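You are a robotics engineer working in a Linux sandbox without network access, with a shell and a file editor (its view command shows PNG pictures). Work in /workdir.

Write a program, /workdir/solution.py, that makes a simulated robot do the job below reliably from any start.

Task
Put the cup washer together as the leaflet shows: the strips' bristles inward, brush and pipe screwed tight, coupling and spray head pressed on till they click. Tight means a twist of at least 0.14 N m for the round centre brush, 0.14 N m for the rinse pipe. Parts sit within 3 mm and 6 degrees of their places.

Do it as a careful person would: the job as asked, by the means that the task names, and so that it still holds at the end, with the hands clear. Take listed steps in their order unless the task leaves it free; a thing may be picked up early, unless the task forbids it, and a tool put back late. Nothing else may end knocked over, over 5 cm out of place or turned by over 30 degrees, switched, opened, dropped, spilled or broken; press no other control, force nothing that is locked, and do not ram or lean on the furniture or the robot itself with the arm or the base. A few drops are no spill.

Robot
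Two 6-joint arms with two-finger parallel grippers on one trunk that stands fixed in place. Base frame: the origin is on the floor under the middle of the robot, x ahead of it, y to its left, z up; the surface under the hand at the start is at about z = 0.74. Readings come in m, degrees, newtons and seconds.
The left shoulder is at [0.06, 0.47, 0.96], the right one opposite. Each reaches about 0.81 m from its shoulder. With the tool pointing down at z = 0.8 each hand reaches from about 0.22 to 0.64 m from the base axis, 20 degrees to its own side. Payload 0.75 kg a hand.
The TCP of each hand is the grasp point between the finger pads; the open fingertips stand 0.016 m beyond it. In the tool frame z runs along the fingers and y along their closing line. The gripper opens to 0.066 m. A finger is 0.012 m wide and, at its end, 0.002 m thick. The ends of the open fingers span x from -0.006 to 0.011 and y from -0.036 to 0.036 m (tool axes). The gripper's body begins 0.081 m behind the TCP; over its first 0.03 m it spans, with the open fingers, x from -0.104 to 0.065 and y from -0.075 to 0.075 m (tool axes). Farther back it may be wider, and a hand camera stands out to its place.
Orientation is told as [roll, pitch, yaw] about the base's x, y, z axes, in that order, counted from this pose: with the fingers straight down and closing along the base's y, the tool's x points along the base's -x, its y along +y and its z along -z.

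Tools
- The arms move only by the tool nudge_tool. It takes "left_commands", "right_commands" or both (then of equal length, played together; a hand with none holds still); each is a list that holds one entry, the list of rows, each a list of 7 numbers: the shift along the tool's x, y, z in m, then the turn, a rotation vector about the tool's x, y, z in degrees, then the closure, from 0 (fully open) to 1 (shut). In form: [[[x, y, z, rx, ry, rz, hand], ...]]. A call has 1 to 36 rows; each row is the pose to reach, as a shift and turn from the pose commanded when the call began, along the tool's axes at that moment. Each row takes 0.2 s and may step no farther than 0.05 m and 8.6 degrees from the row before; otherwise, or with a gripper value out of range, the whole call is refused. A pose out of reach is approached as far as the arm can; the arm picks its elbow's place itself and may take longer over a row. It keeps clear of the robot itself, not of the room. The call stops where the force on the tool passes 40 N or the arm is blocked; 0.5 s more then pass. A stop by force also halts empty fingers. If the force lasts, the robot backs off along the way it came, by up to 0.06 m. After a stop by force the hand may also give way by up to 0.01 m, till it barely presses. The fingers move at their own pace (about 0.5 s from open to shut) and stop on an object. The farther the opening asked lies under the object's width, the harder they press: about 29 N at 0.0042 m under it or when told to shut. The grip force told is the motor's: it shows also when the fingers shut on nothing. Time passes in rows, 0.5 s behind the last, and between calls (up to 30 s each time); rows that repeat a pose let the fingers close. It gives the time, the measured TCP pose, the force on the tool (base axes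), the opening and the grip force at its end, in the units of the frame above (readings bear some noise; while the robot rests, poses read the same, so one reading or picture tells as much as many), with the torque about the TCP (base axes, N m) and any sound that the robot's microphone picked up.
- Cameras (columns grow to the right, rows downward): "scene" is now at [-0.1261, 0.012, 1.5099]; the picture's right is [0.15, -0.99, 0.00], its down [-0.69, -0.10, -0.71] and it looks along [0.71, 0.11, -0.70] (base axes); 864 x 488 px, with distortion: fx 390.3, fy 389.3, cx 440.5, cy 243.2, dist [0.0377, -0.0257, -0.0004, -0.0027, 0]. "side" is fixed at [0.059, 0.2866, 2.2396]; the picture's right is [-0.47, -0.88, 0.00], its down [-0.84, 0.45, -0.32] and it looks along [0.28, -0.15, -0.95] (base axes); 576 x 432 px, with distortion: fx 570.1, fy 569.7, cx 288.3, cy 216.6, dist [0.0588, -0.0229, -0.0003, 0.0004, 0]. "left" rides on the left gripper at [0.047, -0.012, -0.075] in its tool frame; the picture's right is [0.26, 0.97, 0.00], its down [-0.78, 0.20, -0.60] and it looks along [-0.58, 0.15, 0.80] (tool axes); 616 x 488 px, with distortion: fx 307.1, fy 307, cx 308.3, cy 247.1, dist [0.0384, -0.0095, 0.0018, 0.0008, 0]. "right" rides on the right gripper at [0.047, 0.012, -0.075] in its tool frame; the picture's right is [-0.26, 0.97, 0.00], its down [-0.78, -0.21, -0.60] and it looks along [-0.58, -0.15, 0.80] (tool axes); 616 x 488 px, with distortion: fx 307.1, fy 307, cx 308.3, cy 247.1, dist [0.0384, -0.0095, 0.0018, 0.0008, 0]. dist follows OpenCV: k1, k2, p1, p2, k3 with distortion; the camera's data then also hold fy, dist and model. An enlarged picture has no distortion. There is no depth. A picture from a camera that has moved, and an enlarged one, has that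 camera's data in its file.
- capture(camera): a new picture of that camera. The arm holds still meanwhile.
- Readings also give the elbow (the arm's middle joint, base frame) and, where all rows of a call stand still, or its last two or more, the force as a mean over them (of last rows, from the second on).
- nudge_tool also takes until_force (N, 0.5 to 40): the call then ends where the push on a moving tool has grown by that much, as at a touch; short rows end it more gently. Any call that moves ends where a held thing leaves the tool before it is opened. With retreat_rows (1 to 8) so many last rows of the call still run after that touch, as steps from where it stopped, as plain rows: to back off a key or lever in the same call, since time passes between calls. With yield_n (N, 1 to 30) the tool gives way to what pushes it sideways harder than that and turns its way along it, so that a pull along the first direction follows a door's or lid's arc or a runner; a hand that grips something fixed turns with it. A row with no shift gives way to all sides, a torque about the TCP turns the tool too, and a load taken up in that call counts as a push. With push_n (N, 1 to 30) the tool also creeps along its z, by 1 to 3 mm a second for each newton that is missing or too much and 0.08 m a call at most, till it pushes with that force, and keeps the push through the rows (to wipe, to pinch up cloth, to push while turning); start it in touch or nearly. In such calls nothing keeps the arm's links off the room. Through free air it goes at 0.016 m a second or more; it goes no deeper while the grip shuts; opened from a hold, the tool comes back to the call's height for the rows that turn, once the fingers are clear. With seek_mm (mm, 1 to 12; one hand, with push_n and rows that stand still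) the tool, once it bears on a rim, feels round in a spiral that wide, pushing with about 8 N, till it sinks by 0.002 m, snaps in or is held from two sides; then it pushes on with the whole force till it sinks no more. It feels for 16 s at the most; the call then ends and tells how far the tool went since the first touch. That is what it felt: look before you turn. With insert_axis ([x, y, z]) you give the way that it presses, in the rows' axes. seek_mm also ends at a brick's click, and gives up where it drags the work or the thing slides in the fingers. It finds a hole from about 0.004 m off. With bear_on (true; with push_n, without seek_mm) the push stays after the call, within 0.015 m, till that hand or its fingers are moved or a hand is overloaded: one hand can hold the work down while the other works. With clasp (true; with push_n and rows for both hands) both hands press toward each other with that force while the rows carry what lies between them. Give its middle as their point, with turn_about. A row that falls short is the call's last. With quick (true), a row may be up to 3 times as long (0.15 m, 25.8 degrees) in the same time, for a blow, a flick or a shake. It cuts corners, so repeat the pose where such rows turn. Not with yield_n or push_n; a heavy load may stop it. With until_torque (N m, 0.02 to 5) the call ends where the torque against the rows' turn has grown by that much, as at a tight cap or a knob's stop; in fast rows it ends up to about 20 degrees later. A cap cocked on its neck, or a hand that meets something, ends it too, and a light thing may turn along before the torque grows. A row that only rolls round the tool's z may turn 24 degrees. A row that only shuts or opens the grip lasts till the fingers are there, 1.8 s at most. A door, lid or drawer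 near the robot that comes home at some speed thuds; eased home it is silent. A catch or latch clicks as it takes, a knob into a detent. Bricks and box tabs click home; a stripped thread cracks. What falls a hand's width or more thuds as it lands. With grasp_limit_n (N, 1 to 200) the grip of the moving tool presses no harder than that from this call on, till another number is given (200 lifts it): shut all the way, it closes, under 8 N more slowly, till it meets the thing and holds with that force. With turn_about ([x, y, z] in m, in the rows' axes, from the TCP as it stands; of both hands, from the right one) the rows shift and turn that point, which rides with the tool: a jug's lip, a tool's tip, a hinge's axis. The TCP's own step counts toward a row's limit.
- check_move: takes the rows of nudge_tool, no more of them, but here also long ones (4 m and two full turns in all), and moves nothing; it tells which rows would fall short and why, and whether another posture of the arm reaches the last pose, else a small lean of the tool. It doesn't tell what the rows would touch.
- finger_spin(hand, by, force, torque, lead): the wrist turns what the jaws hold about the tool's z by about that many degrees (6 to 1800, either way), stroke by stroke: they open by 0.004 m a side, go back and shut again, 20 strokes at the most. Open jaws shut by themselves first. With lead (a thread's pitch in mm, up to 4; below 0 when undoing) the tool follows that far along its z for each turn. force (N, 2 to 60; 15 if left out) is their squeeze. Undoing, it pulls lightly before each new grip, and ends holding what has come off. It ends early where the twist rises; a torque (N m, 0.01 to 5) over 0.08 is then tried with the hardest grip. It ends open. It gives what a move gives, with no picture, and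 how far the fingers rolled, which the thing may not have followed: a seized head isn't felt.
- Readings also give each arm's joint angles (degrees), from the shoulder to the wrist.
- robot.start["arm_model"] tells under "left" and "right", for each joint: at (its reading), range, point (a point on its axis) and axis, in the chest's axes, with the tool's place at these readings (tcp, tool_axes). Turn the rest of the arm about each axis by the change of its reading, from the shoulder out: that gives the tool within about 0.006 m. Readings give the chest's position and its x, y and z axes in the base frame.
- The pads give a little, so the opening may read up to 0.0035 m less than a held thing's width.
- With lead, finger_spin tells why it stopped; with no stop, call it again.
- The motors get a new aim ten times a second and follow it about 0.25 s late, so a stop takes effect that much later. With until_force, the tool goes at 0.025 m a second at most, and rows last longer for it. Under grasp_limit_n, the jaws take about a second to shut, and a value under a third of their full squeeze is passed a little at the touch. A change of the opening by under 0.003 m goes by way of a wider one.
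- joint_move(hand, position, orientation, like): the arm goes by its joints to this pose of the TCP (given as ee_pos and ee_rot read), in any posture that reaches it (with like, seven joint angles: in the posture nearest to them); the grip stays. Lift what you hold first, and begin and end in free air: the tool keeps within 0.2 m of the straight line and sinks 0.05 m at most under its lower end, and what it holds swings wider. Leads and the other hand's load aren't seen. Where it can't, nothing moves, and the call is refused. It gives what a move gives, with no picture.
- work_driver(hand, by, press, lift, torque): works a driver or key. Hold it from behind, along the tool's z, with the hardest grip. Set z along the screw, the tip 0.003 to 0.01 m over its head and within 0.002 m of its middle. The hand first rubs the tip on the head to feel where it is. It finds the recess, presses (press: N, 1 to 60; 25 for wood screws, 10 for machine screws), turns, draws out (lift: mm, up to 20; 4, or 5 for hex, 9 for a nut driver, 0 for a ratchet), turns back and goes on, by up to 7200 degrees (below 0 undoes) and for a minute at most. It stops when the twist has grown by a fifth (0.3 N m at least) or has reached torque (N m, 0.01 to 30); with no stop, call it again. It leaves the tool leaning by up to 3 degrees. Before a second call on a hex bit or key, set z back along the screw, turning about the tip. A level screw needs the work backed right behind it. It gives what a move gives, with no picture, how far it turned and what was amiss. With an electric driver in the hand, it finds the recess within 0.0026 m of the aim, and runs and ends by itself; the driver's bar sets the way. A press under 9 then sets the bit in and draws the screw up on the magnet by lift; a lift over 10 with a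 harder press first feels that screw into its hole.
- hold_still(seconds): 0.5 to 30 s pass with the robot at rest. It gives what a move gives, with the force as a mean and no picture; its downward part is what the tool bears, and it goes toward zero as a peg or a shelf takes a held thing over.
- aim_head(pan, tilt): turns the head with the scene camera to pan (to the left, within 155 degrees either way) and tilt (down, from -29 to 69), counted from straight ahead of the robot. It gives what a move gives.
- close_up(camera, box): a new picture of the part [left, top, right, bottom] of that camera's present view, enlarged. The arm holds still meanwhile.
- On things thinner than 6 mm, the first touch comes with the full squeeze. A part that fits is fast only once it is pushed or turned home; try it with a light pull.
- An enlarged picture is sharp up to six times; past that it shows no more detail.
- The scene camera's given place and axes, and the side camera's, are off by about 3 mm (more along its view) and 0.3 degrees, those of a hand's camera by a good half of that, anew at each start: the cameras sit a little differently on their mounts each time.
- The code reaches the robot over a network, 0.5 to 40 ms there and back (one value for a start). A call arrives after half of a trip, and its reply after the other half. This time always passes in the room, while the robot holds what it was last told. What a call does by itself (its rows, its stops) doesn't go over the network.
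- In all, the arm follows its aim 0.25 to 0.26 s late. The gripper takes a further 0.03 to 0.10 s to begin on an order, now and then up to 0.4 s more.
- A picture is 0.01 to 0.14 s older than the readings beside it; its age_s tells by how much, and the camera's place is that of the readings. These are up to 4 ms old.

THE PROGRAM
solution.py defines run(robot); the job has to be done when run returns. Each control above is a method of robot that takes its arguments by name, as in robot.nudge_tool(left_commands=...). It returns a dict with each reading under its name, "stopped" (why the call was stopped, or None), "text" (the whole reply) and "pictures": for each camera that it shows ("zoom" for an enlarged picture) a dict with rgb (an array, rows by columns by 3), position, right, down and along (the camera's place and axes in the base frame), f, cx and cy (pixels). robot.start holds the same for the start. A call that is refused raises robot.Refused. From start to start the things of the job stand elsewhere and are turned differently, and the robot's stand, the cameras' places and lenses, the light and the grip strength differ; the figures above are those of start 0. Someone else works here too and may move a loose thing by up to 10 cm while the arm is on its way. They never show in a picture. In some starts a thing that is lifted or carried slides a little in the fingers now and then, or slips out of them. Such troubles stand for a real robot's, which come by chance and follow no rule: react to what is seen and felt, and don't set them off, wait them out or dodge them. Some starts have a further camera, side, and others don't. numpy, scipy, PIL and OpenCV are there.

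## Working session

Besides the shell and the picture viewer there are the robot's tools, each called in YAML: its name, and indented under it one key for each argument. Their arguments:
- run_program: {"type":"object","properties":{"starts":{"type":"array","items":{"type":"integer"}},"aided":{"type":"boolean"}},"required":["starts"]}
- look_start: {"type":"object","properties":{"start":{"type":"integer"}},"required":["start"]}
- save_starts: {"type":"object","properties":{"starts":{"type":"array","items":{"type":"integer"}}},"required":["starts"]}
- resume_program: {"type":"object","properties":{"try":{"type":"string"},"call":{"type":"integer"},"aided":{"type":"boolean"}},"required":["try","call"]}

Start 0 reads:
t: 0.0
left_ee_pos: [0.3148, 0.7273, 1.0039]
left_ee_rot: [-1.1, 1.1, 0.2]
left_contact_force: [-0.6, -0.2, -0.2]
left_moment: [0.0, -0.02, 0.0]
left_gripper_width: 0.0661
left_grasp_force: 0.2
left_joint angles: [-45.3, 2.4, 0.0, 97.9, -0.1, 81.3, -45.1]
left_elbow: [0.111, 0.521, 1.2568]
right_ee_pos: [0.3263, -0.1347, 1.0056]
right_ee_rot: [-0.9, 0.8, 0.1]
right_contact_force: [0.8, 0.0, 0.9]
right_moment: [-0.01, 0.0, 0.03]
right_gripper_width: 0.0661
right_grasp_force: 0.0
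right_joint angles: [51.5, 14.7, 0.0, 81.0, 0.1, 85.5, 51.3]
right_elbow: [0.143, -0.365, 1.2349]
chest position: [-0.0001, -0.0, 0.9599]
chest axes: [[1.0, 0.0, 0.0], [0.0, 1.0, 0.0], [0.0, 0.0, 1.0]]
head pan, tilt: [8.5, 44.4]
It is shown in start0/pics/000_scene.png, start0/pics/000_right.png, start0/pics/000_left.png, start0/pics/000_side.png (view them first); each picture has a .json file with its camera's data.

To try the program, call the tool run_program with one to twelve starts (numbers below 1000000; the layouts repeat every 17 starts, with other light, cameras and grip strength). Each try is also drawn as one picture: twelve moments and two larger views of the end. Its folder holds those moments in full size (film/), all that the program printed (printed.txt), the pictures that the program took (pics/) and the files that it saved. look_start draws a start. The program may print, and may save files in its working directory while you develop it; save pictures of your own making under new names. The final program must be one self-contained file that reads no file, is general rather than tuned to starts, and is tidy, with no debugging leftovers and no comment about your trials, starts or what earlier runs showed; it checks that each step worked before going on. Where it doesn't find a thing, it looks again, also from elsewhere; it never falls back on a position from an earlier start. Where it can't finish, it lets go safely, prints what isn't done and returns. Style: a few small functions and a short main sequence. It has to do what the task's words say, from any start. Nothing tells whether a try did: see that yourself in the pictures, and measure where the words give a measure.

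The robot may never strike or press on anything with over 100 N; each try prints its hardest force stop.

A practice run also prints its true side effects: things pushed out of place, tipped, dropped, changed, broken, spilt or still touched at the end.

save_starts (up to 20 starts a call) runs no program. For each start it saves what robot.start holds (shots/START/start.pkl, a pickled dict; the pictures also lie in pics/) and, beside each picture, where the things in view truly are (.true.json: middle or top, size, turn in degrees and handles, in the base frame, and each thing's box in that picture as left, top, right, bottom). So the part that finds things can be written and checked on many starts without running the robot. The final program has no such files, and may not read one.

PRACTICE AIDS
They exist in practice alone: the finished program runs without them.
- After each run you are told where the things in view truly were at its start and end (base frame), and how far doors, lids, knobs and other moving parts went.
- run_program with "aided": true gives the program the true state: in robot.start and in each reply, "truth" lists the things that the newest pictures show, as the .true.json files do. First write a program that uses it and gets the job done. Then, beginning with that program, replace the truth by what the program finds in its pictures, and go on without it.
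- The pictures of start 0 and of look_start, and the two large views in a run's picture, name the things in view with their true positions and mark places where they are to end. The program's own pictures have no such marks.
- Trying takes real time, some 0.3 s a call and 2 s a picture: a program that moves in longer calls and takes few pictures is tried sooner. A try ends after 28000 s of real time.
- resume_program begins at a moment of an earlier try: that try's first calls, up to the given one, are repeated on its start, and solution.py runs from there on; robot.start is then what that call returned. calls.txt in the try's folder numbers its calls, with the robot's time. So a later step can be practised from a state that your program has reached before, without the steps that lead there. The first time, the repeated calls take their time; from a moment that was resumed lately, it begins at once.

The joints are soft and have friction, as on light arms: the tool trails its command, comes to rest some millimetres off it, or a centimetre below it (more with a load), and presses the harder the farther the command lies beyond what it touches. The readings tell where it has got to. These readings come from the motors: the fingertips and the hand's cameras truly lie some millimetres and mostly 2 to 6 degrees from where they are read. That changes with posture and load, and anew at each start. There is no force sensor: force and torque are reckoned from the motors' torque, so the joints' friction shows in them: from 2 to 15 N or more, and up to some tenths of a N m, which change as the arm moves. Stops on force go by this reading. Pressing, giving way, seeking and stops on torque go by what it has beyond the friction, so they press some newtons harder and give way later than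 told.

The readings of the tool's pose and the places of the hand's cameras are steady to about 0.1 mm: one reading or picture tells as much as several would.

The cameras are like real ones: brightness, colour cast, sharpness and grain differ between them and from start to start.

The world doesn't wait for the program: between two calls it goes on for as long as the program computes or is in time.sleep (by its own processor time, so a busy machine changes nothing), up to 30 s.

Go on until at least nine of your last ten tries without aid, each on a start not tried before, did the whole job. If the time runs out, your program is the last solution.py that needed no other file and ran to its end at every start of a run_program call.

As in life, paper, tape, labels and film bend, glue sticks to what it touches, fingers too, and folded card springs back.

```bash
cd /workdir; ls -laR . | head -50; for f in start0/pics/*.json; do echo $f; cat $f; echo; done; nproc; free -g; python3 -c "import numpy, scipy, cv2, PIL; print(numpy.__version__, scipy.__version__, cv2.__version__, PIL.__version__)"; pip list 2>/dev/null
```

```text
.:
total 16
drwxr-xr-x  4 agent agent 4096 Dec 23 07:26 .
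drwxr-xr-x 22 root  root  4096 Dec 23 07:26 ..
drwxr-xr-x  2 agent agent 4096 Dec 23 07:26 pics
drwxr-xr-x  3 agent agent 4096 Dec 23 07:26 start0

./pics:
total 8
drwxr-xr-x 2 agent agent 4096 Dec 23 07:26 .
drwxr-xr-x 4 agent agent 4096 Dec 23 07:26 ..

./start0:
total 12
drwxr-xr-x 3 agent agent 4096 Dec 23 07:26 .
drwxr-xr-x 4 agent agent 4096 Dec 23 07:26 ..
drwxr-xr-x 2 agent agent 4096 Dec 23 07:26 pics

./start0/pics:
total 1772
drwxr-xr-x 2 agent agent   4096 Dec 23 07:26 .
drwxr-xr-x 3 agent agent   4096 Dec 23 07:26 ..
-rw-r--r-- 1 agent agent    275 Jan  1  1970 000_left.json
-rw-r--r-- 1 agent agent 389362 Jan  1  1970 000_left.png
-rw-r--r-- 1 agent agent    278 Jan  1  1970 000_right.json
-rw-r--r-- 1 agent agent 367924 Jan  1  1970 000_right.png
-rw-r--r-- 1 agent agent    275 Jan  1  1970 000_scene.json
-rw-r--r-- 1 agent agent 638442 Jan  1  1970 000_scene.png
-rw-r--r-- 1 agent agent    276 Jan  1  1970 000_side.json
-rw-r--r-- 1 agent agent 386223 Jan  1  1970 000_side.png
start0/pics/000_left.json
{"position": [0.2699, 0.7166, 1.0807], "right": [-0.259, 0.9658, -0.013], "down": [0.7864, 0.2188, 0.5778], "along": [0.5609, 0.1394, -0.8161], "f": 307.1, "cx": 308.3, "cy": 247.1, "fy": 307.0, "dist": [0.0384, -0.0095, 0.0018, 0.0008, 0], "model": "radial", "age_s": 0.033}
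start0/pics/000_right.json
{"position": [0.2804, -0.1214, 1.0817], "right": [0.2534, 0.9672, -0.0178], "down": [0.7838, -0.1944, 0.5898], "along": [0.567, -0.1634, -0.8073], "f": 307.1, "cx": 308.3, "cy": 247.1, "fy": 307.0, "dist": [0.0384, -0.0095, 0.0018, 0.0008, 0], "model": "radial", "age_s": 0.044}
start0/pics/000_scene.json
{"position": [-0.1261, 0.012, 1.5099], "right": [0.1478, -0.989, 0.0], "down": [-0.692, -0.1034, -0.7145], "along": [0.7066, 0.1056, -0.6997], "f": 390.3, "cx": 440.5, "cy": 243.2, "fy": 389.3, "dist": [0.0377, -0.0257, -0.0004, -0.0027, 0], "model": "radial", "age_s": 0.02}
start0/pics/000_side.json
{"position": [0.059, 0.2866, 2.2396], "right": [-0.4729, -0.8811, 0.0], "down": [-0.836, 0.4487, -0.3158], "along": [0.2783, -0.1494, -0.9488], "f": 570.1, "cx": 288.3, "cy": 216.6, "fy": 569.7, "dist": [0.0588, -0.0229, -0.0003, 0.0004, 0], "model": "radial", "age_s": 0.047}
2
               total        used        free      shared  buff/cache   available
Mem:               3           0           3           0           0           3
Swap:              0           0           0
2.3.5 1.16.1 4.12.0 12.3.0
```

View /workdir/start0/pics/000_scene.png

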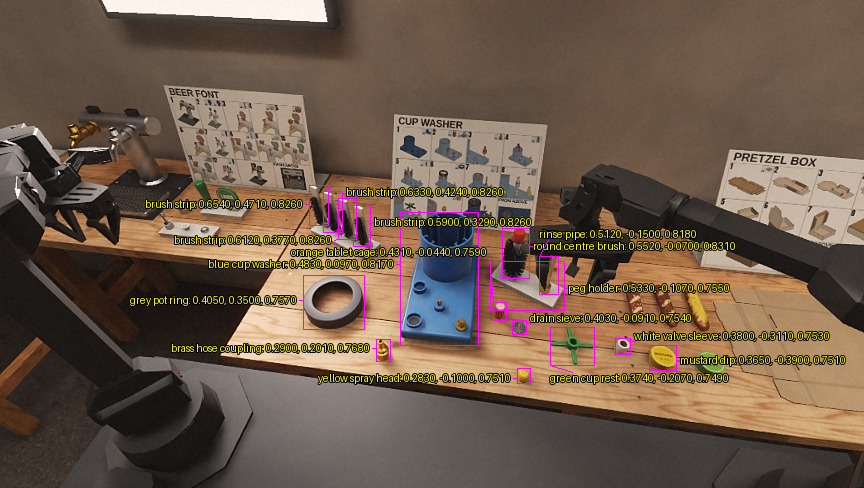

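View /workdir/start0/pics/000_right.png

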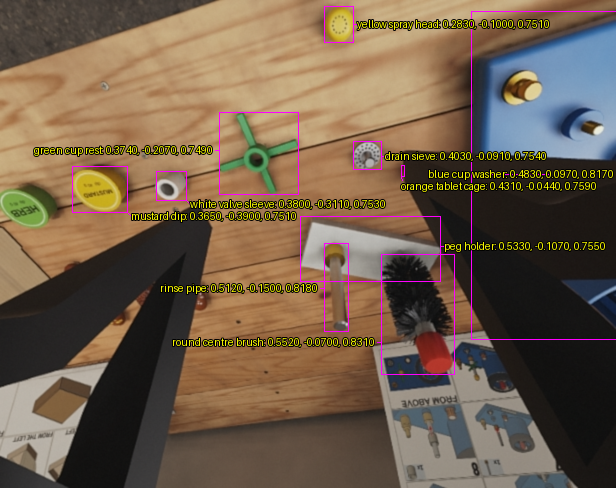

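View /workdir/start0/pics/000_left.png

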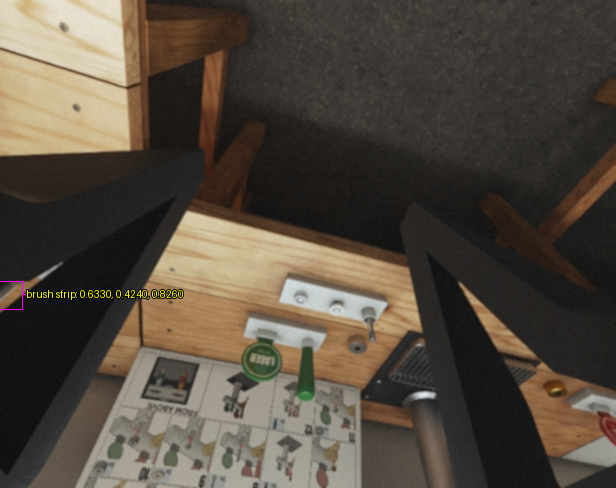

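View /workdir/start0/pics/000_side.png

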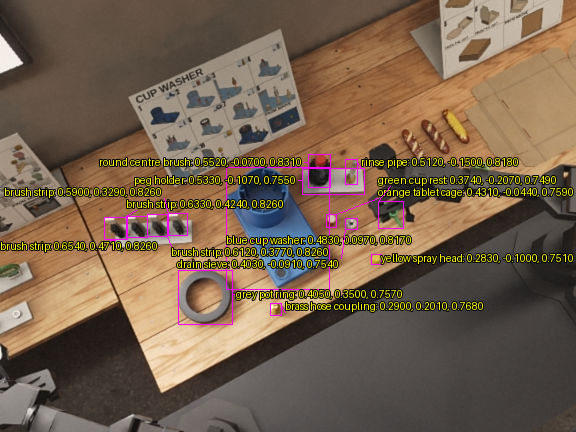

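```bash
cd /workdir; cat > solution.py <<'EOF'
import numpy as np
def run(robot):
    s = robot.start
    for k, v in s.items():
        if k != 'pictures':
            print(k, ':', v)
    print(dir(robot))
    r = robot.close_up(camera='scene', box=[385, 105, 555, 235])
    print(r['text'])
    print({k: (v if k != 'rgb' else v.shape) for k, v in r['pictures']['zoom'].items()})
    robot.close_up(camera='scene', box=[390, 110, 475, 175])
    robot.close_up(camera='scene', box=[465, 115, 550, 180])
    robot.close_up(camera='scene', box=[388, 155, 473, 220])
    robot.close_up(camera='scene', box=[462, 160, 547, 225])
    robot.close_up(camera='scene', box=[380, 200, 500, 350])
    robot.close_up(camera='scene', box=[295, 175, 395, 260])
    robot.close_up(camera='scene', box=[480, 215, 580, 340])
    robot.close_up(camera='scene', box=[500, 310, 640, 390])
    robot.close_up(camera='scene', box=[295, 265, 405, 370])
EOF
```

```text
(no output)
```

run_program:
  starts: [0]
  aided: true

```text
start 0: the program ran to its end; ended at 0 s after 10 calls; force stops 0; side effects: none; picture: runs/001_start0/film.png
truly, at the start (base frame, m): blue cup washer middle [0.483, 0.097, 0.817], turned -178.0 degrees; brush strip middle [0.654, 0.471, 0.826], turned -114.0 degrees; brush strip middle [0.633, 0.424, 0.826], turned -114.0 degrees; brush strip middle [0.612, 0.377, 0.826], turned -114.0 degrees; brush strip middle [0.59, 0.329, 0.826], turned -114.0 degrees; grey pot ring middle [0.405, 0.35, 0.757], turned -15.0 degrees; drain sieve middle [0.403, -0.091, 0.754], turned -177.0 degrees; orange tablet cage middle [0.431, -0.044, 0.759], turned -11.0 degrees; white valve sleeve middle [0.38, -0.311, 0.753], turned -26.0 degrees; green cup rest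 middle [0.374, -0.207, 0.749], turned 94.0 degrees; round centre brush middle [0.552, -0.07, 0.831], turned 63.0 degrees; brass hose coupling middle [0.29, 0.201, 0.768], turned -167.0 degrees; rinse pipe middle [0.512, -0.15, 0.818], turned 63.0 degrees; yellow spray head middle [0.283, -0.1, 0.751], turned 52.0 degrees; peg holder middle [0.533, -0.107, 0.755], turned -117.0 degrees; mustard dip middle [0.365, -0.39, 0.751], turned -93.0 degrees
truly, at the end (base frame, m): blue cup washer middle [0.483, 0.097, 0.817], turned -178.0 degrees; brush strip middle [0.654, 0.471, 0.826], turned -114.0 degrees; brush strip middle [0.633, 0.424, 0.826], turned -114.0 degrees; brush strip middle [0.612, 0.377, 0.826], turned -114.0 degrees; brush strip middle [0.59, 0.329, 0.826], turned -114.0 degrees; grey pot ring middle [0.405, 0.35, 0.757], turned -15.0 degrees; drain sieve middle [0.403, -0.091, 0.754], turned -177.0 degrees; orange tablet cage middle [0.431, -0.044, 0.759], turned -11.0 degrees; white valve sleeve middle [0.38, -0.311, 0.753], turned -26.0 degrees; green cup rest middle [0.374, -0.207, 0.749], turned 94.0 degrees; round centre brush middle [0.552, -0.07, 0.831], turned 63.0 degrees; brass hose coupling middle [0.29, 0.201, 0.768], turned -167.0 degrees; rinse pipe middle [0.512, -0.15, 0.818], turned 63.0 degrees; yellow spray head middle [0.283, -0.1, 0.751], turned 52.0 degrees; peg holder middle [0.533, -0.107, 0.755], turned -117.0 degrees; mustard dip middle [0.365, -0.39, 0.751], turned -93.0 degrees
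'centre': [0.533, -0.107, 0.755], 'size': [0.17, 0.07, 0.031], 'yaw': -117.0, 'tilt': 0, 'foot_top_z': [0.74, 0.771]}, {'name': 'mustard dip', 'centre': [0.365, -0.39, 0.751], 'size': [0.049, 0.049, 0.022], 'yaw': -93.0, 'tilt': 0, 'foot_top_z': [0.74, 0.762]}]
arm_model : {'left': {'at': [-45.27, 2.43, 0.0, 97.85, -0.07, 81.3, -45.14], 'range': [[-175.0, 175.0], [-104.0, 70.0], [0.0, 0.0], [2.0, 178.0], [-175.0, 175.0], [-105.0, 126.0], [-175.0, 175.0]], 'point': [[0.06, 0.47, -0.048], [0.06, 0.47, 0.0], [0.06, 0.47, 0.0], [0.1108, 0.5213, 0.2972], [0.2493, 0.6611, 0.2615], [0.3186, 0.731, 0.2436], [0.3164, 0.7291, 0.1389]], 'axis': [[0.0, 0.0, -1.0], [-0.7104, 0.7038, 0.0], [0.0, 0.0, 0.0], [-0.7104, 0.7038, 0.0], [-0.6925, -0.699, 0.1785], [-0.7103, 0.7039, 0.0013], [0.0203, 0.0187, 0.9996]], 'slides': [False, False, False, False, False, False, False], 'tcp': [0.3146, 0.7273, 0.044], 'tool_axes': [[-0.9998, -0.0027, 0.0196], [-0.0031, 0.9998, -0.0186], [-0.0195, -0.0187, -0.9996]]}, 'right': {'at': [51.5, 14.69, 0.0, 80.97, 0.09, 85.51, 51.32], 'range': [[-175.0, 175.0], [-104.0, 70.0], [0.0, 0.0], [2.0, 178.0], [-175.0, 175.0], [-105.0, 126.0], [-175.0, 175.0]], 'point': [[0.06, -0.47, -0.0481], [0.06, -0.47, 0.0], [0.06, -0.47, 0.0], [0.1432, -0.3654, 0.2751], [0.2671, -0.2096, 0.2553], [0.329, -0.1317, 0.2455], [0.3276, -0.1333, 0.1408]], 'axis': [[0.0, 0.0, 1.0], [-0.7827, 0.6225, 0.0], [0.0, 0.0, 0.0], [-0.7827, 0.6225, 0.0], [0.6194, 0.7788, -0.0987], [-0.7826, 0.6226, 0.0016], [-0.014, -0.0151, -0.9998]], 'slides': [False, False, False, False, False, False, False], 'tcp': [0.3263, -0.1347, 0.0458], 'tool_axes': [[-0.9999, -0.0022, 0.0132], [-0.0024, 0.9999, -0.0151], [-0.0132, -0.0151, -0.9998]]}}
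['Refused', '__class__', '__delattr__', '__dict__', '__dir__', '__doc__', '__eq__', '__firstlineno__', '__format__', '__ge__', '__getattr__', '__getattribute__', '__getstate__', '__gt__', '__hash__', '__init__', '__init_subclass__', '__le__', '__lt__', '__module__', '__ne__', '__new__', '__reduce__', '__reduce_ex__', '__repr__', '__setattr__', '__sizeof__', '__static_attributes__', '__str__', '__subclasshook__', '__weakref__', '_answer', '_n', 'start']
3.75 times; it has an f, cx and cy of its own
{'position': array([-0.1261,  0.012 ,  1.5099]), 'right': array([ 0.1478, -0.989 ,  0.    ]), 'down': array([-0.692 , -0.1034, -0.7145]), 'along': array([ 0.7066,  0.1056, -0.6997]), 'f': 1463.0, 'cx': 321.3, 'cy': 516.9, 'age_s': 0.034, 'rgb': (486, 864, 3)}
```

save_starts:
  starts: [0,1,2,3,4,5,6,7,8,9,10,11,12,13,14,15,16]

```text
shots/0: start.pkl, pics/000_scene.true.json, pics/000_right.true.json, pics/000_left.true.json, pics/000_side.true.json
shots/1: start.pkl, pics/000_scene.true.json, pics/000_right.true.json, pics/000_left.true.json, pics/000_side.true.json
shots/2: start.pkl, pics/000_scene.true.json, pics/000_right.true.json, pics/000_left.true.json, pics/000_side.true.json
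shots/3: start.pkl, pics/000_scene.true.json, pics/000_right.true.json, pics/000_left.true.json, pics/000_side.true.json
shots/4: start.pkl, pics/000_scene.true.json, pics/000_right.true.json, pics/000_left.true.json, pics/000_side.true.json
shots/5: start.pkl, pics/000_scene.true.json, pics/000_right.true.json, pics/000_left.true.json, pics/000_side.true.json
shots/6: start.pkl, pics/000_scene.true.json, pics/000_right.true.json, pics/000_left.true.json, pics/000_side.true.json
shots/7: start.pkl, pics/000_scene.true.json, pics/000_right.true.json, pics/000_left.true.json, pics/000_side.true.json
shots/8: start.pkl, pics/000_scene.true.json, pics/000_right.true.json, pics/000_left.true.json, pics/000_side.true.json
shots/9: start.pkl, pics/000_scene.true.json, pics/000_right.true.json, pics/000_left.true.json, pics/000_side.true.json
shots/10: start.pkl, pics/000_scene.true.json, pics/000_right.true.json, pics/000_left.true.json, pics/000_side.true.json
shots/11: start.pkl, pics/000_scene.true.json, pics/000_right.true.json, pics/000_left.true.json, pics/000_side.true.json
shots/12: start.pkl, pics/000_scene.true.json, pics/000_right.true.json, pics/000_left.true.json, pics/000_side.true.json
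shots/13: start.pkl, pics/000_scene.true.json, pics/000_right.true.json, pics/000_left.true.json, pics/000_side.true.json
shots/14: start.pkl, pics/000_scene.true.json, pics/000_right.true.json, pics/000_left.true.json, pics/000_side.true.json
shots/15: start.pkl, pics/000_scene.true.json, pics/000_right.true.json, pics/000_left.true.json, pics/000_side.true.json
shots/16: start.pkl, pics/000_scene.true.json, pics/000_right.true.json, pics/000_left.true.json, pics/000_side.true.json
```

```bash
cd /workdir; ls -R runs/001_start0 | head -60; cat runs/001_start0/printed.txt | cut -c1-3000; cat runs/001_start0/calls.txt; cat shots/0/pics/000_scene.true.json
```

```text
runs/001_start0:
calls.txt
film
film.png
pics
printed.txt
solution.py

runs/001_start0/film:
00_0s.png
01_0s.png
02_0s.png
03_0s.png
04_0s.png
05_0s.png
06_0s.png
07_0s.png
08_0s.png
09_0s.png
10_0s.png
11_0s.png

runs/001_start0/pics:
000_left.json
000_left.png
000_right.json
000_right.png
000_scene.json
000_scene.png
000_side.json
000_side.png
001_zoom.json
001_zoom.png
002_zoom.json
002_zoom.png
003_zoom.json
003_zoom.png
004_zoom.json
004_zoom.png
005_zoom.json
005_zoom.png
006_zoom.json
006_zoom.png
007_zoom.json
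007_zoom.png
008_zoom.json
008_zoom.png
009_zoom.json
009_zoom.png
010_zoom.json
010_zoom.png
stopped : None
text : t: 0.0
left_ee_pos: [0.3148, 0.7273, 1.0039]
left_ee_rot: [-1.1, 1.1, 0.2]
left_contact_force: [-0.6, -0.2, -0.2]
left_moment: [0.0, -0.02, 0.0]
left_gripper_width: 0.0661
left_grasp_force: 0.2
left_joint angles: [-45.3, 2.4, 0.0, 97.9, -0.1, 81.3, -45.1]
left_elbow: [0.111, 0.521, 1.2568]
right_ee_pos: [0.3263, -0.1347, 1.0056]
right_ee_rot: [-0.9, 0.8, 0.1]
right_contact_force: [0.8, 0.0, 0.9]
right_moment: [-0.01, 0.0, 0.03]
right_gripper_width: 0.0661
right_grasp_force: 0.0
right_joint angles: [51.5, 14.7, 0.0, 81.0, 0.1, 85.5, 51.3]
right_elbow: [0.143, -0.365, 1.2349]
chest position: [-0.0001, -0.0, 0.9599]
chest axes: [[1.0, 0.0, 0.0], [0.0, 1.0, 0.0], [0.0, 0.0, 1.0]]
head pan, tilt: [8.5, 44.4]
t : 0.0
left_ee_pos : [0.3148, 0.7273, 1.0039]
left_ee_rot : [-1.1, 1.1, 0.2]
left_contact_force : [-0.6, -0.2, -0.2]
left_moment : [0.0, -0.02, 0.0]
left_gripper_width : 0.0661
left_grasp_force : 0.2
left_joint angles : [-45.3, 2.4, 0.0, 97.9, -0.1, 81.3, -45.1]
left_elbow : [0.111, 0.521, 1.2568]
right_ee_pos : [0.3263, -0.1347, 1.0056]
right_ee_rot : [-0.9, 0.8, 0.1]
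right_contact_force : [0.8, 0.0, 0.9]
right_moment : [-0.01, 0.0, 0.03]
right_gripper_width : 0.0661
right_grasp_force : 0.0
right_joint angles : [51.5, 14.7, 0.0, 81.0, 0.1, 85.5, 51.3]
right_elbow : [0.143, -0.365, 1.2349]
chest position : [-0.0001, -0.0, 0.9599]
chest axes : [[1.0, 0.0, 0.0], [0.0, 1.0, 0.0], [0.0, 0.0, 1.0]]
head pan, tilt : [8.5, 44.4]
truth : [{'name': 'blue cup washer', 'centre': [0.483, 0.097, 0.817], 'size': [0.296, 0.16, 0.154], 'yaw': -178.0, 'tilt': 0, 'foot_top_z': [0.74, 0.894]}, {'name': 'brush strip', 'centre': [0.654, 0.471, 0.826], 'size': [0.024, 0.024, 0.14], 'yaw': -114.0, 'tilt': 2, 'foot_top_z': [0.755, 0.896]}, {'name': 'brush strip', 'centre': [0.633, 0.424, 0.826], 'size': [0.024, 0.024, 0.14], 'yaw': -114.0, 'tilt': 2, 'foot_top_z': [0.755, 0.896]}, {'name': 'brush strip', 'centre': [0.612, 0.377, 0.826], 'size': [0.024, 0.024, 0.14], 'yaw': -114.0, 'tilt': 2, 'foot_top_z': [0.755, 0.896]}, {'name': 'brush strip', 'centre': [0.59, 0.329, 0.826], 'size': [0.024, 0.024, 0.14], 'yaw': -114.0, 'tilt': 2, 'foot_top_z': [0.755, 0.896]}, {'name': 'grey pot ring', 'centre': [0.405, 0.35, 0.757], 'size': [0.137, 0.137, 0.034], 'yaw': -15.0, 'tilt': 0, 'foot_top_z': [0.74, 0.774]}, {'name': 'drain sieve', 'centre': [0.403, -0.091, 0.754], 'size': [0.03, 0.03, 0.028], 'yaw': -177.0, 'tilt': 0, 'foot_top_z': [0.74, 0.768]}, {'name': 'orange tablet cage', 'centre': [0.431, -0.044, 0.759], 'size': [0.024, 0.024, 0.038], 'yaw': -11.0, 'tilt': 0, 'foot_top_z': [0.74, 0.778]}, {'name': 'white valve sleeve', 'centre': [0.38, -0.311, 0.753], 'size': [0.024, 0.024, 0.026], 'yaw': -26.0, 'tilt': 0, 'foot_top_z': [0.74, 0.766]}, {'name': 'green cup rest', 'centre': [0.374, -0.207, 0.749], 'size': [0.092, 0.092, 0.018], 'yaw': 94.0, 'tilt': 0, 'foot_top_z':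 [0.74, 0.758]}, {'name': 'round centre brush', 'centre': [0.552, -0.07, 0.831], 'size': [0.056, 0.056, 0.151], 'yaw': 63.0, 'tilt': 0, 'foot_top_z': [0.756, 0.907]}, {'name': 'brass hose coupling', 'centre': [0.29, 0.201, 0.768], 'size': [0.028, 0.028, 0.056], 'yaw': -167.0, 'tilt': 0, 'foot_top_z': [0.74, 0.796]}, {'name': 'rinse pipe', 'centre': [0.512, -0.15, 0.818], 'size': [0.026, 0.026, 0.125], 'yaw': 63.0, 'tilt': 0, 'foot_top_z': [0.756, 0.881]}, {'name': 'yellow spray head', 'centre': [0.283, -0.1, 0.751], 'size': [0.024, 0.024, 0.022], 'yaw': 52.0, 'tilt': 0, 'foot_top_z': [0.74, 0.762]}, {'name': 'peg holder', 'centre': [0.533, -0.107, 0.755], 'size': [0.17, 0.07, 0.031], 'yaw': -117.0, 'tilt': 0, 'foot_top_z': [0.74, 0.771]}, {'name': 'mustard dip', 'centre': [0.365, -0.39, 0.751], 'size': [0.049, 0.049, 0.022], 'yaw': -93.0, 'tilt': 0, 'foot_top_z': [0.74, 0.762]}]
arm_model : {'left': {'at': [-45.27, 2.43, 0.0, 97.85, -0.07, 81.3, -45.14], 'range': [[-175.0, 175.0], [-104.0, 70.0], [0.0, 0.0], [2.0, 178.0], [-175.0, 175.0], [-105.0, 126.0], [-175.0, 175.0]], 'point': [[0.06, 0.47, -0.048], [0.06, 0.47, 0.0], [0.06, 0.47, 0.0], [0.1108, 0.5213, 0.2972], [0.2493, 0.6611, 0.2615], [0.3186, 0.731, 0.2436], [0.3164, 0.7291, 0.1389]], 'axis': [[0.0, 0.0, -1.0], [-0.7104, 0.7038, 0.0], [0.0, 0.0, 0.0], [-0.7104, 0.7038, 0.0], [-0.6925, -0.699, 0.1785], [-0.7103, 0.7039, 0.0013], [0.0203, 0.0187, 0.9996]], 'slides': [False, False, False, False, False, False, False], 'tcp': [0.3146, 0.7273, 0.044], 'tool_axes': [[-0.9998, -0.0027, 0.0196], [-0.0031, 0.9998, -0.0186], [-0.0195, -0.0187, -0.9996]]}, 'right': {'at': [51.5, 14.69, 0.0, 80.97, 0.09, 85.51, 51.32], 'range': [[-175.0, 175.0], [-104.0, 70.0], [0.0, 0.0], [2.0, 178.0], [-175.0, 175.0], [-105.0, 126.0], [-175.0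, 175.0]], 'point': [[0.06, -0.47, -0.0481], [0.06, -0.47, 0.0], [0.06, -0.47, 0.0], [0.1432, -0.3654, 0.2751], [0.2671, -0.2096, 0.2553], [0.329, -0.1317, 0.2455], [0.3276, -0.1333, 0.1408]], 'axis': [[0.0, 0.0, 1.0], [-0.7827, 0.6225, 0.0], [0.0, 0.0, 0.0], [-0.7827, 0.6225, 0.0], [0.6194, 0.7788, -0.0987], [-0.7826, 0.6226, 0.0016], [-0.014, -0.0151, -0.9998]], 'slides': [False, False, False, False, False, False, False], 'tcp': [0.3263, -0.1347, 0.0458], 'tool_axes': [[-0.9999, -0.0022, 0.0132], [-0.0024, 0.9999, -0.0151], [-0.0132, -0.0151, -0.9998]]}}
['Refused', '__class__', '__delattr__', '__dict__', '__dir__', '__doc__', '__eq__', '__firstlineno__', '__format__', '__ge__', '__getattr__', '__getattribute__', '__getstate__', '__gt__', '__hash__', '__init__', '__init_subclass__', '__le__', '__lt__', '__module__', '__ne__', '__new__', '__reduce__', '__reduce_ex__', '__repr__', '__setattr__', '__sizeof__', '__static_attributes__', '__str__', '__subclasshook__', '__weakref__', '_answer', '_n', 'start']
3.75 times; it has an f, cx and cy of its own
{'position': array([-0.1261,  0.012 ,  1.5099]), 'right': array([ 0.1478, -0.989 ,  0.    ]), 'down': array([-0.692 , -0.1034, -0.7145]), 'along': array([ 0.7066,  0.1056, -0.6997]), 'f': 1463.0, 'cx': 321.3, 'cy': 516.9, 'age_s': 0.034, 'rgb': (486, 864, 3)}
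1 0.1 s close_up
2 0.1 s close_up
3 0.1 s close_up
4 0.2 s close_up
5 0.2 s close_up
6 0.2 s close_up
7 0.3 s close_up
8 0.3 s close_up
9 0.3 s close_up
10 0.3 s close_up
{"time_s": 0.0, "things": [{"name": "blue cup washer", "centre": [0.483, 0.097, 0.817], "size": [0.296, 0.16, 0.154], "yaw": -178.0, "tilt": 0, "foot_top_z": [0.74, 0.894], "box": [400, 212, 478, 345]}, {"name": "brush strip", "centre": [0.654, 0.471, 0.826], "size": [0.024, 0.024, 0.14], "yaw": -114.0, "tilt": 2, "foot_top_z": [0.755, 0.896], "box": [309, 185, 328, 225]}, {"name": "brush strip", "centre": [0.633, 0.424, 0.826], "size": [0.024, 0.024, 0.14], "yaw": -114.0, "tilt": 2, "foot_top_z": [0.755, 0.896], "box": [323, 191, 342, 232]}, {"name": "brush strip", "centre": [0.612, 0.377, 0.826], "size": [0.024, 0.024, 0.14], "yaw": -114.0, "tilt": 2, "foot_top_z": [0.755, 0.896], "box": [338, 198, 356, 239]}, {"name": "brush strip", "centre": [0.59, 0.329, 0.826], "size": [0.024, 0.024, 0.14], "yaw": -114.0, "tilt": 2, "foot_top_z": [0.755, 0.896], "box": [353, 205, 370, 246]}, {"name": "grey pot ring", "centre": [0.405, 0.35, 0.757], "size": [0.137, 0.137, 0.034], "yaw": -15.0, "tilt": 0, "foot_top_z": [0.74, 0.774], "box": [303, 275, 364, 329]}, {"name": "drain sieve", "centre": [0.403, -0.091, 0.754], "size": [0.03, 0.03, 0.028], "yaw": -177.0, "tilt": 0, "foot_top_z": [0.74, 0.768], "box": [512, 320, 526, 334]}, {"name": "orange tablet cage", "centre": [0.431, -0.044, 0.759], "size": [0.024, 0.024, 0.038], "yaw": -11.0, "tilt": 0, "foot_top_z": [0.74, 0.778], "box": [493, 302, 506, 320]}, {"name": "white valve sleeve", "centre": [0.38, -0.311, 0.753], "size": [0.024, 0.024, 0.026], "yaw": -26.0, "tilt": 0, "foot_top_z": [0.74, 0.766], "box": [615, 338, 630, 354]}, {"name": "green cup rest", "centre":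 [0.374, -0.207, 0.749], "size": [0.092, 0.092, 0.018], "yaw": 94.0, "tilt": 0, "foot_top_z": [0.74, 0.758], "box": [550, 327, 594, 365]}, {"name": "round centre brush", "centre": [0.552, -0.07, 0.831], "size": [0.056, 0.056, 0.151], "yaw": 63.0, "tilt": 0, "foot_top_z": [0.756, 0.907], "box": [502, 228, 529, 278]}, {"name": "brass hose coupling", "centre": [0.29, 0.201, 0.768], "size": [0.028, 0.028, 0.056], "yaw": -167.0, "tilt": 0, "foot_top_z": [0.74, 0.796], "box": [376, 339, 390, 361]}, {"name": "rinse pipe", "centre": [0.512, -0.15, 0.818], "size": [0.026, 0.026, 0.125], "yaw": 63.0, "tilt": 0, "foot_top_z": [0.756, 0.881], "box": [539, 256, 558, 294]}, {"name": "yellow spray head", "centre": [0.283, -0.1, 0.751], "size": [0.024, 0.024, 0.022], "yaw": 52.0, "tilt": 0, "foot_top_z": [0.74, 0.762], "box": [517, 368, 530, 383]}, {"name": "peg holder", "centre": [0.533, -0.107, 0.755], "size": [0.17, 0.07, 0.031], "yaw": -117.0, "tilt": 0, "foot_top_z": [0.74, 0.771], "box": [490, 261, 564, 310]}, {"name": "mustard dip", "centre": [0.365, -0.39, 0.751], "size": [0.049, 0.049, 0.022], "yaw": -93.0, "tilt": 0, "foot_top_z": [0.74, 0.762], "box": [649, 345, 676, 370]}]}
```

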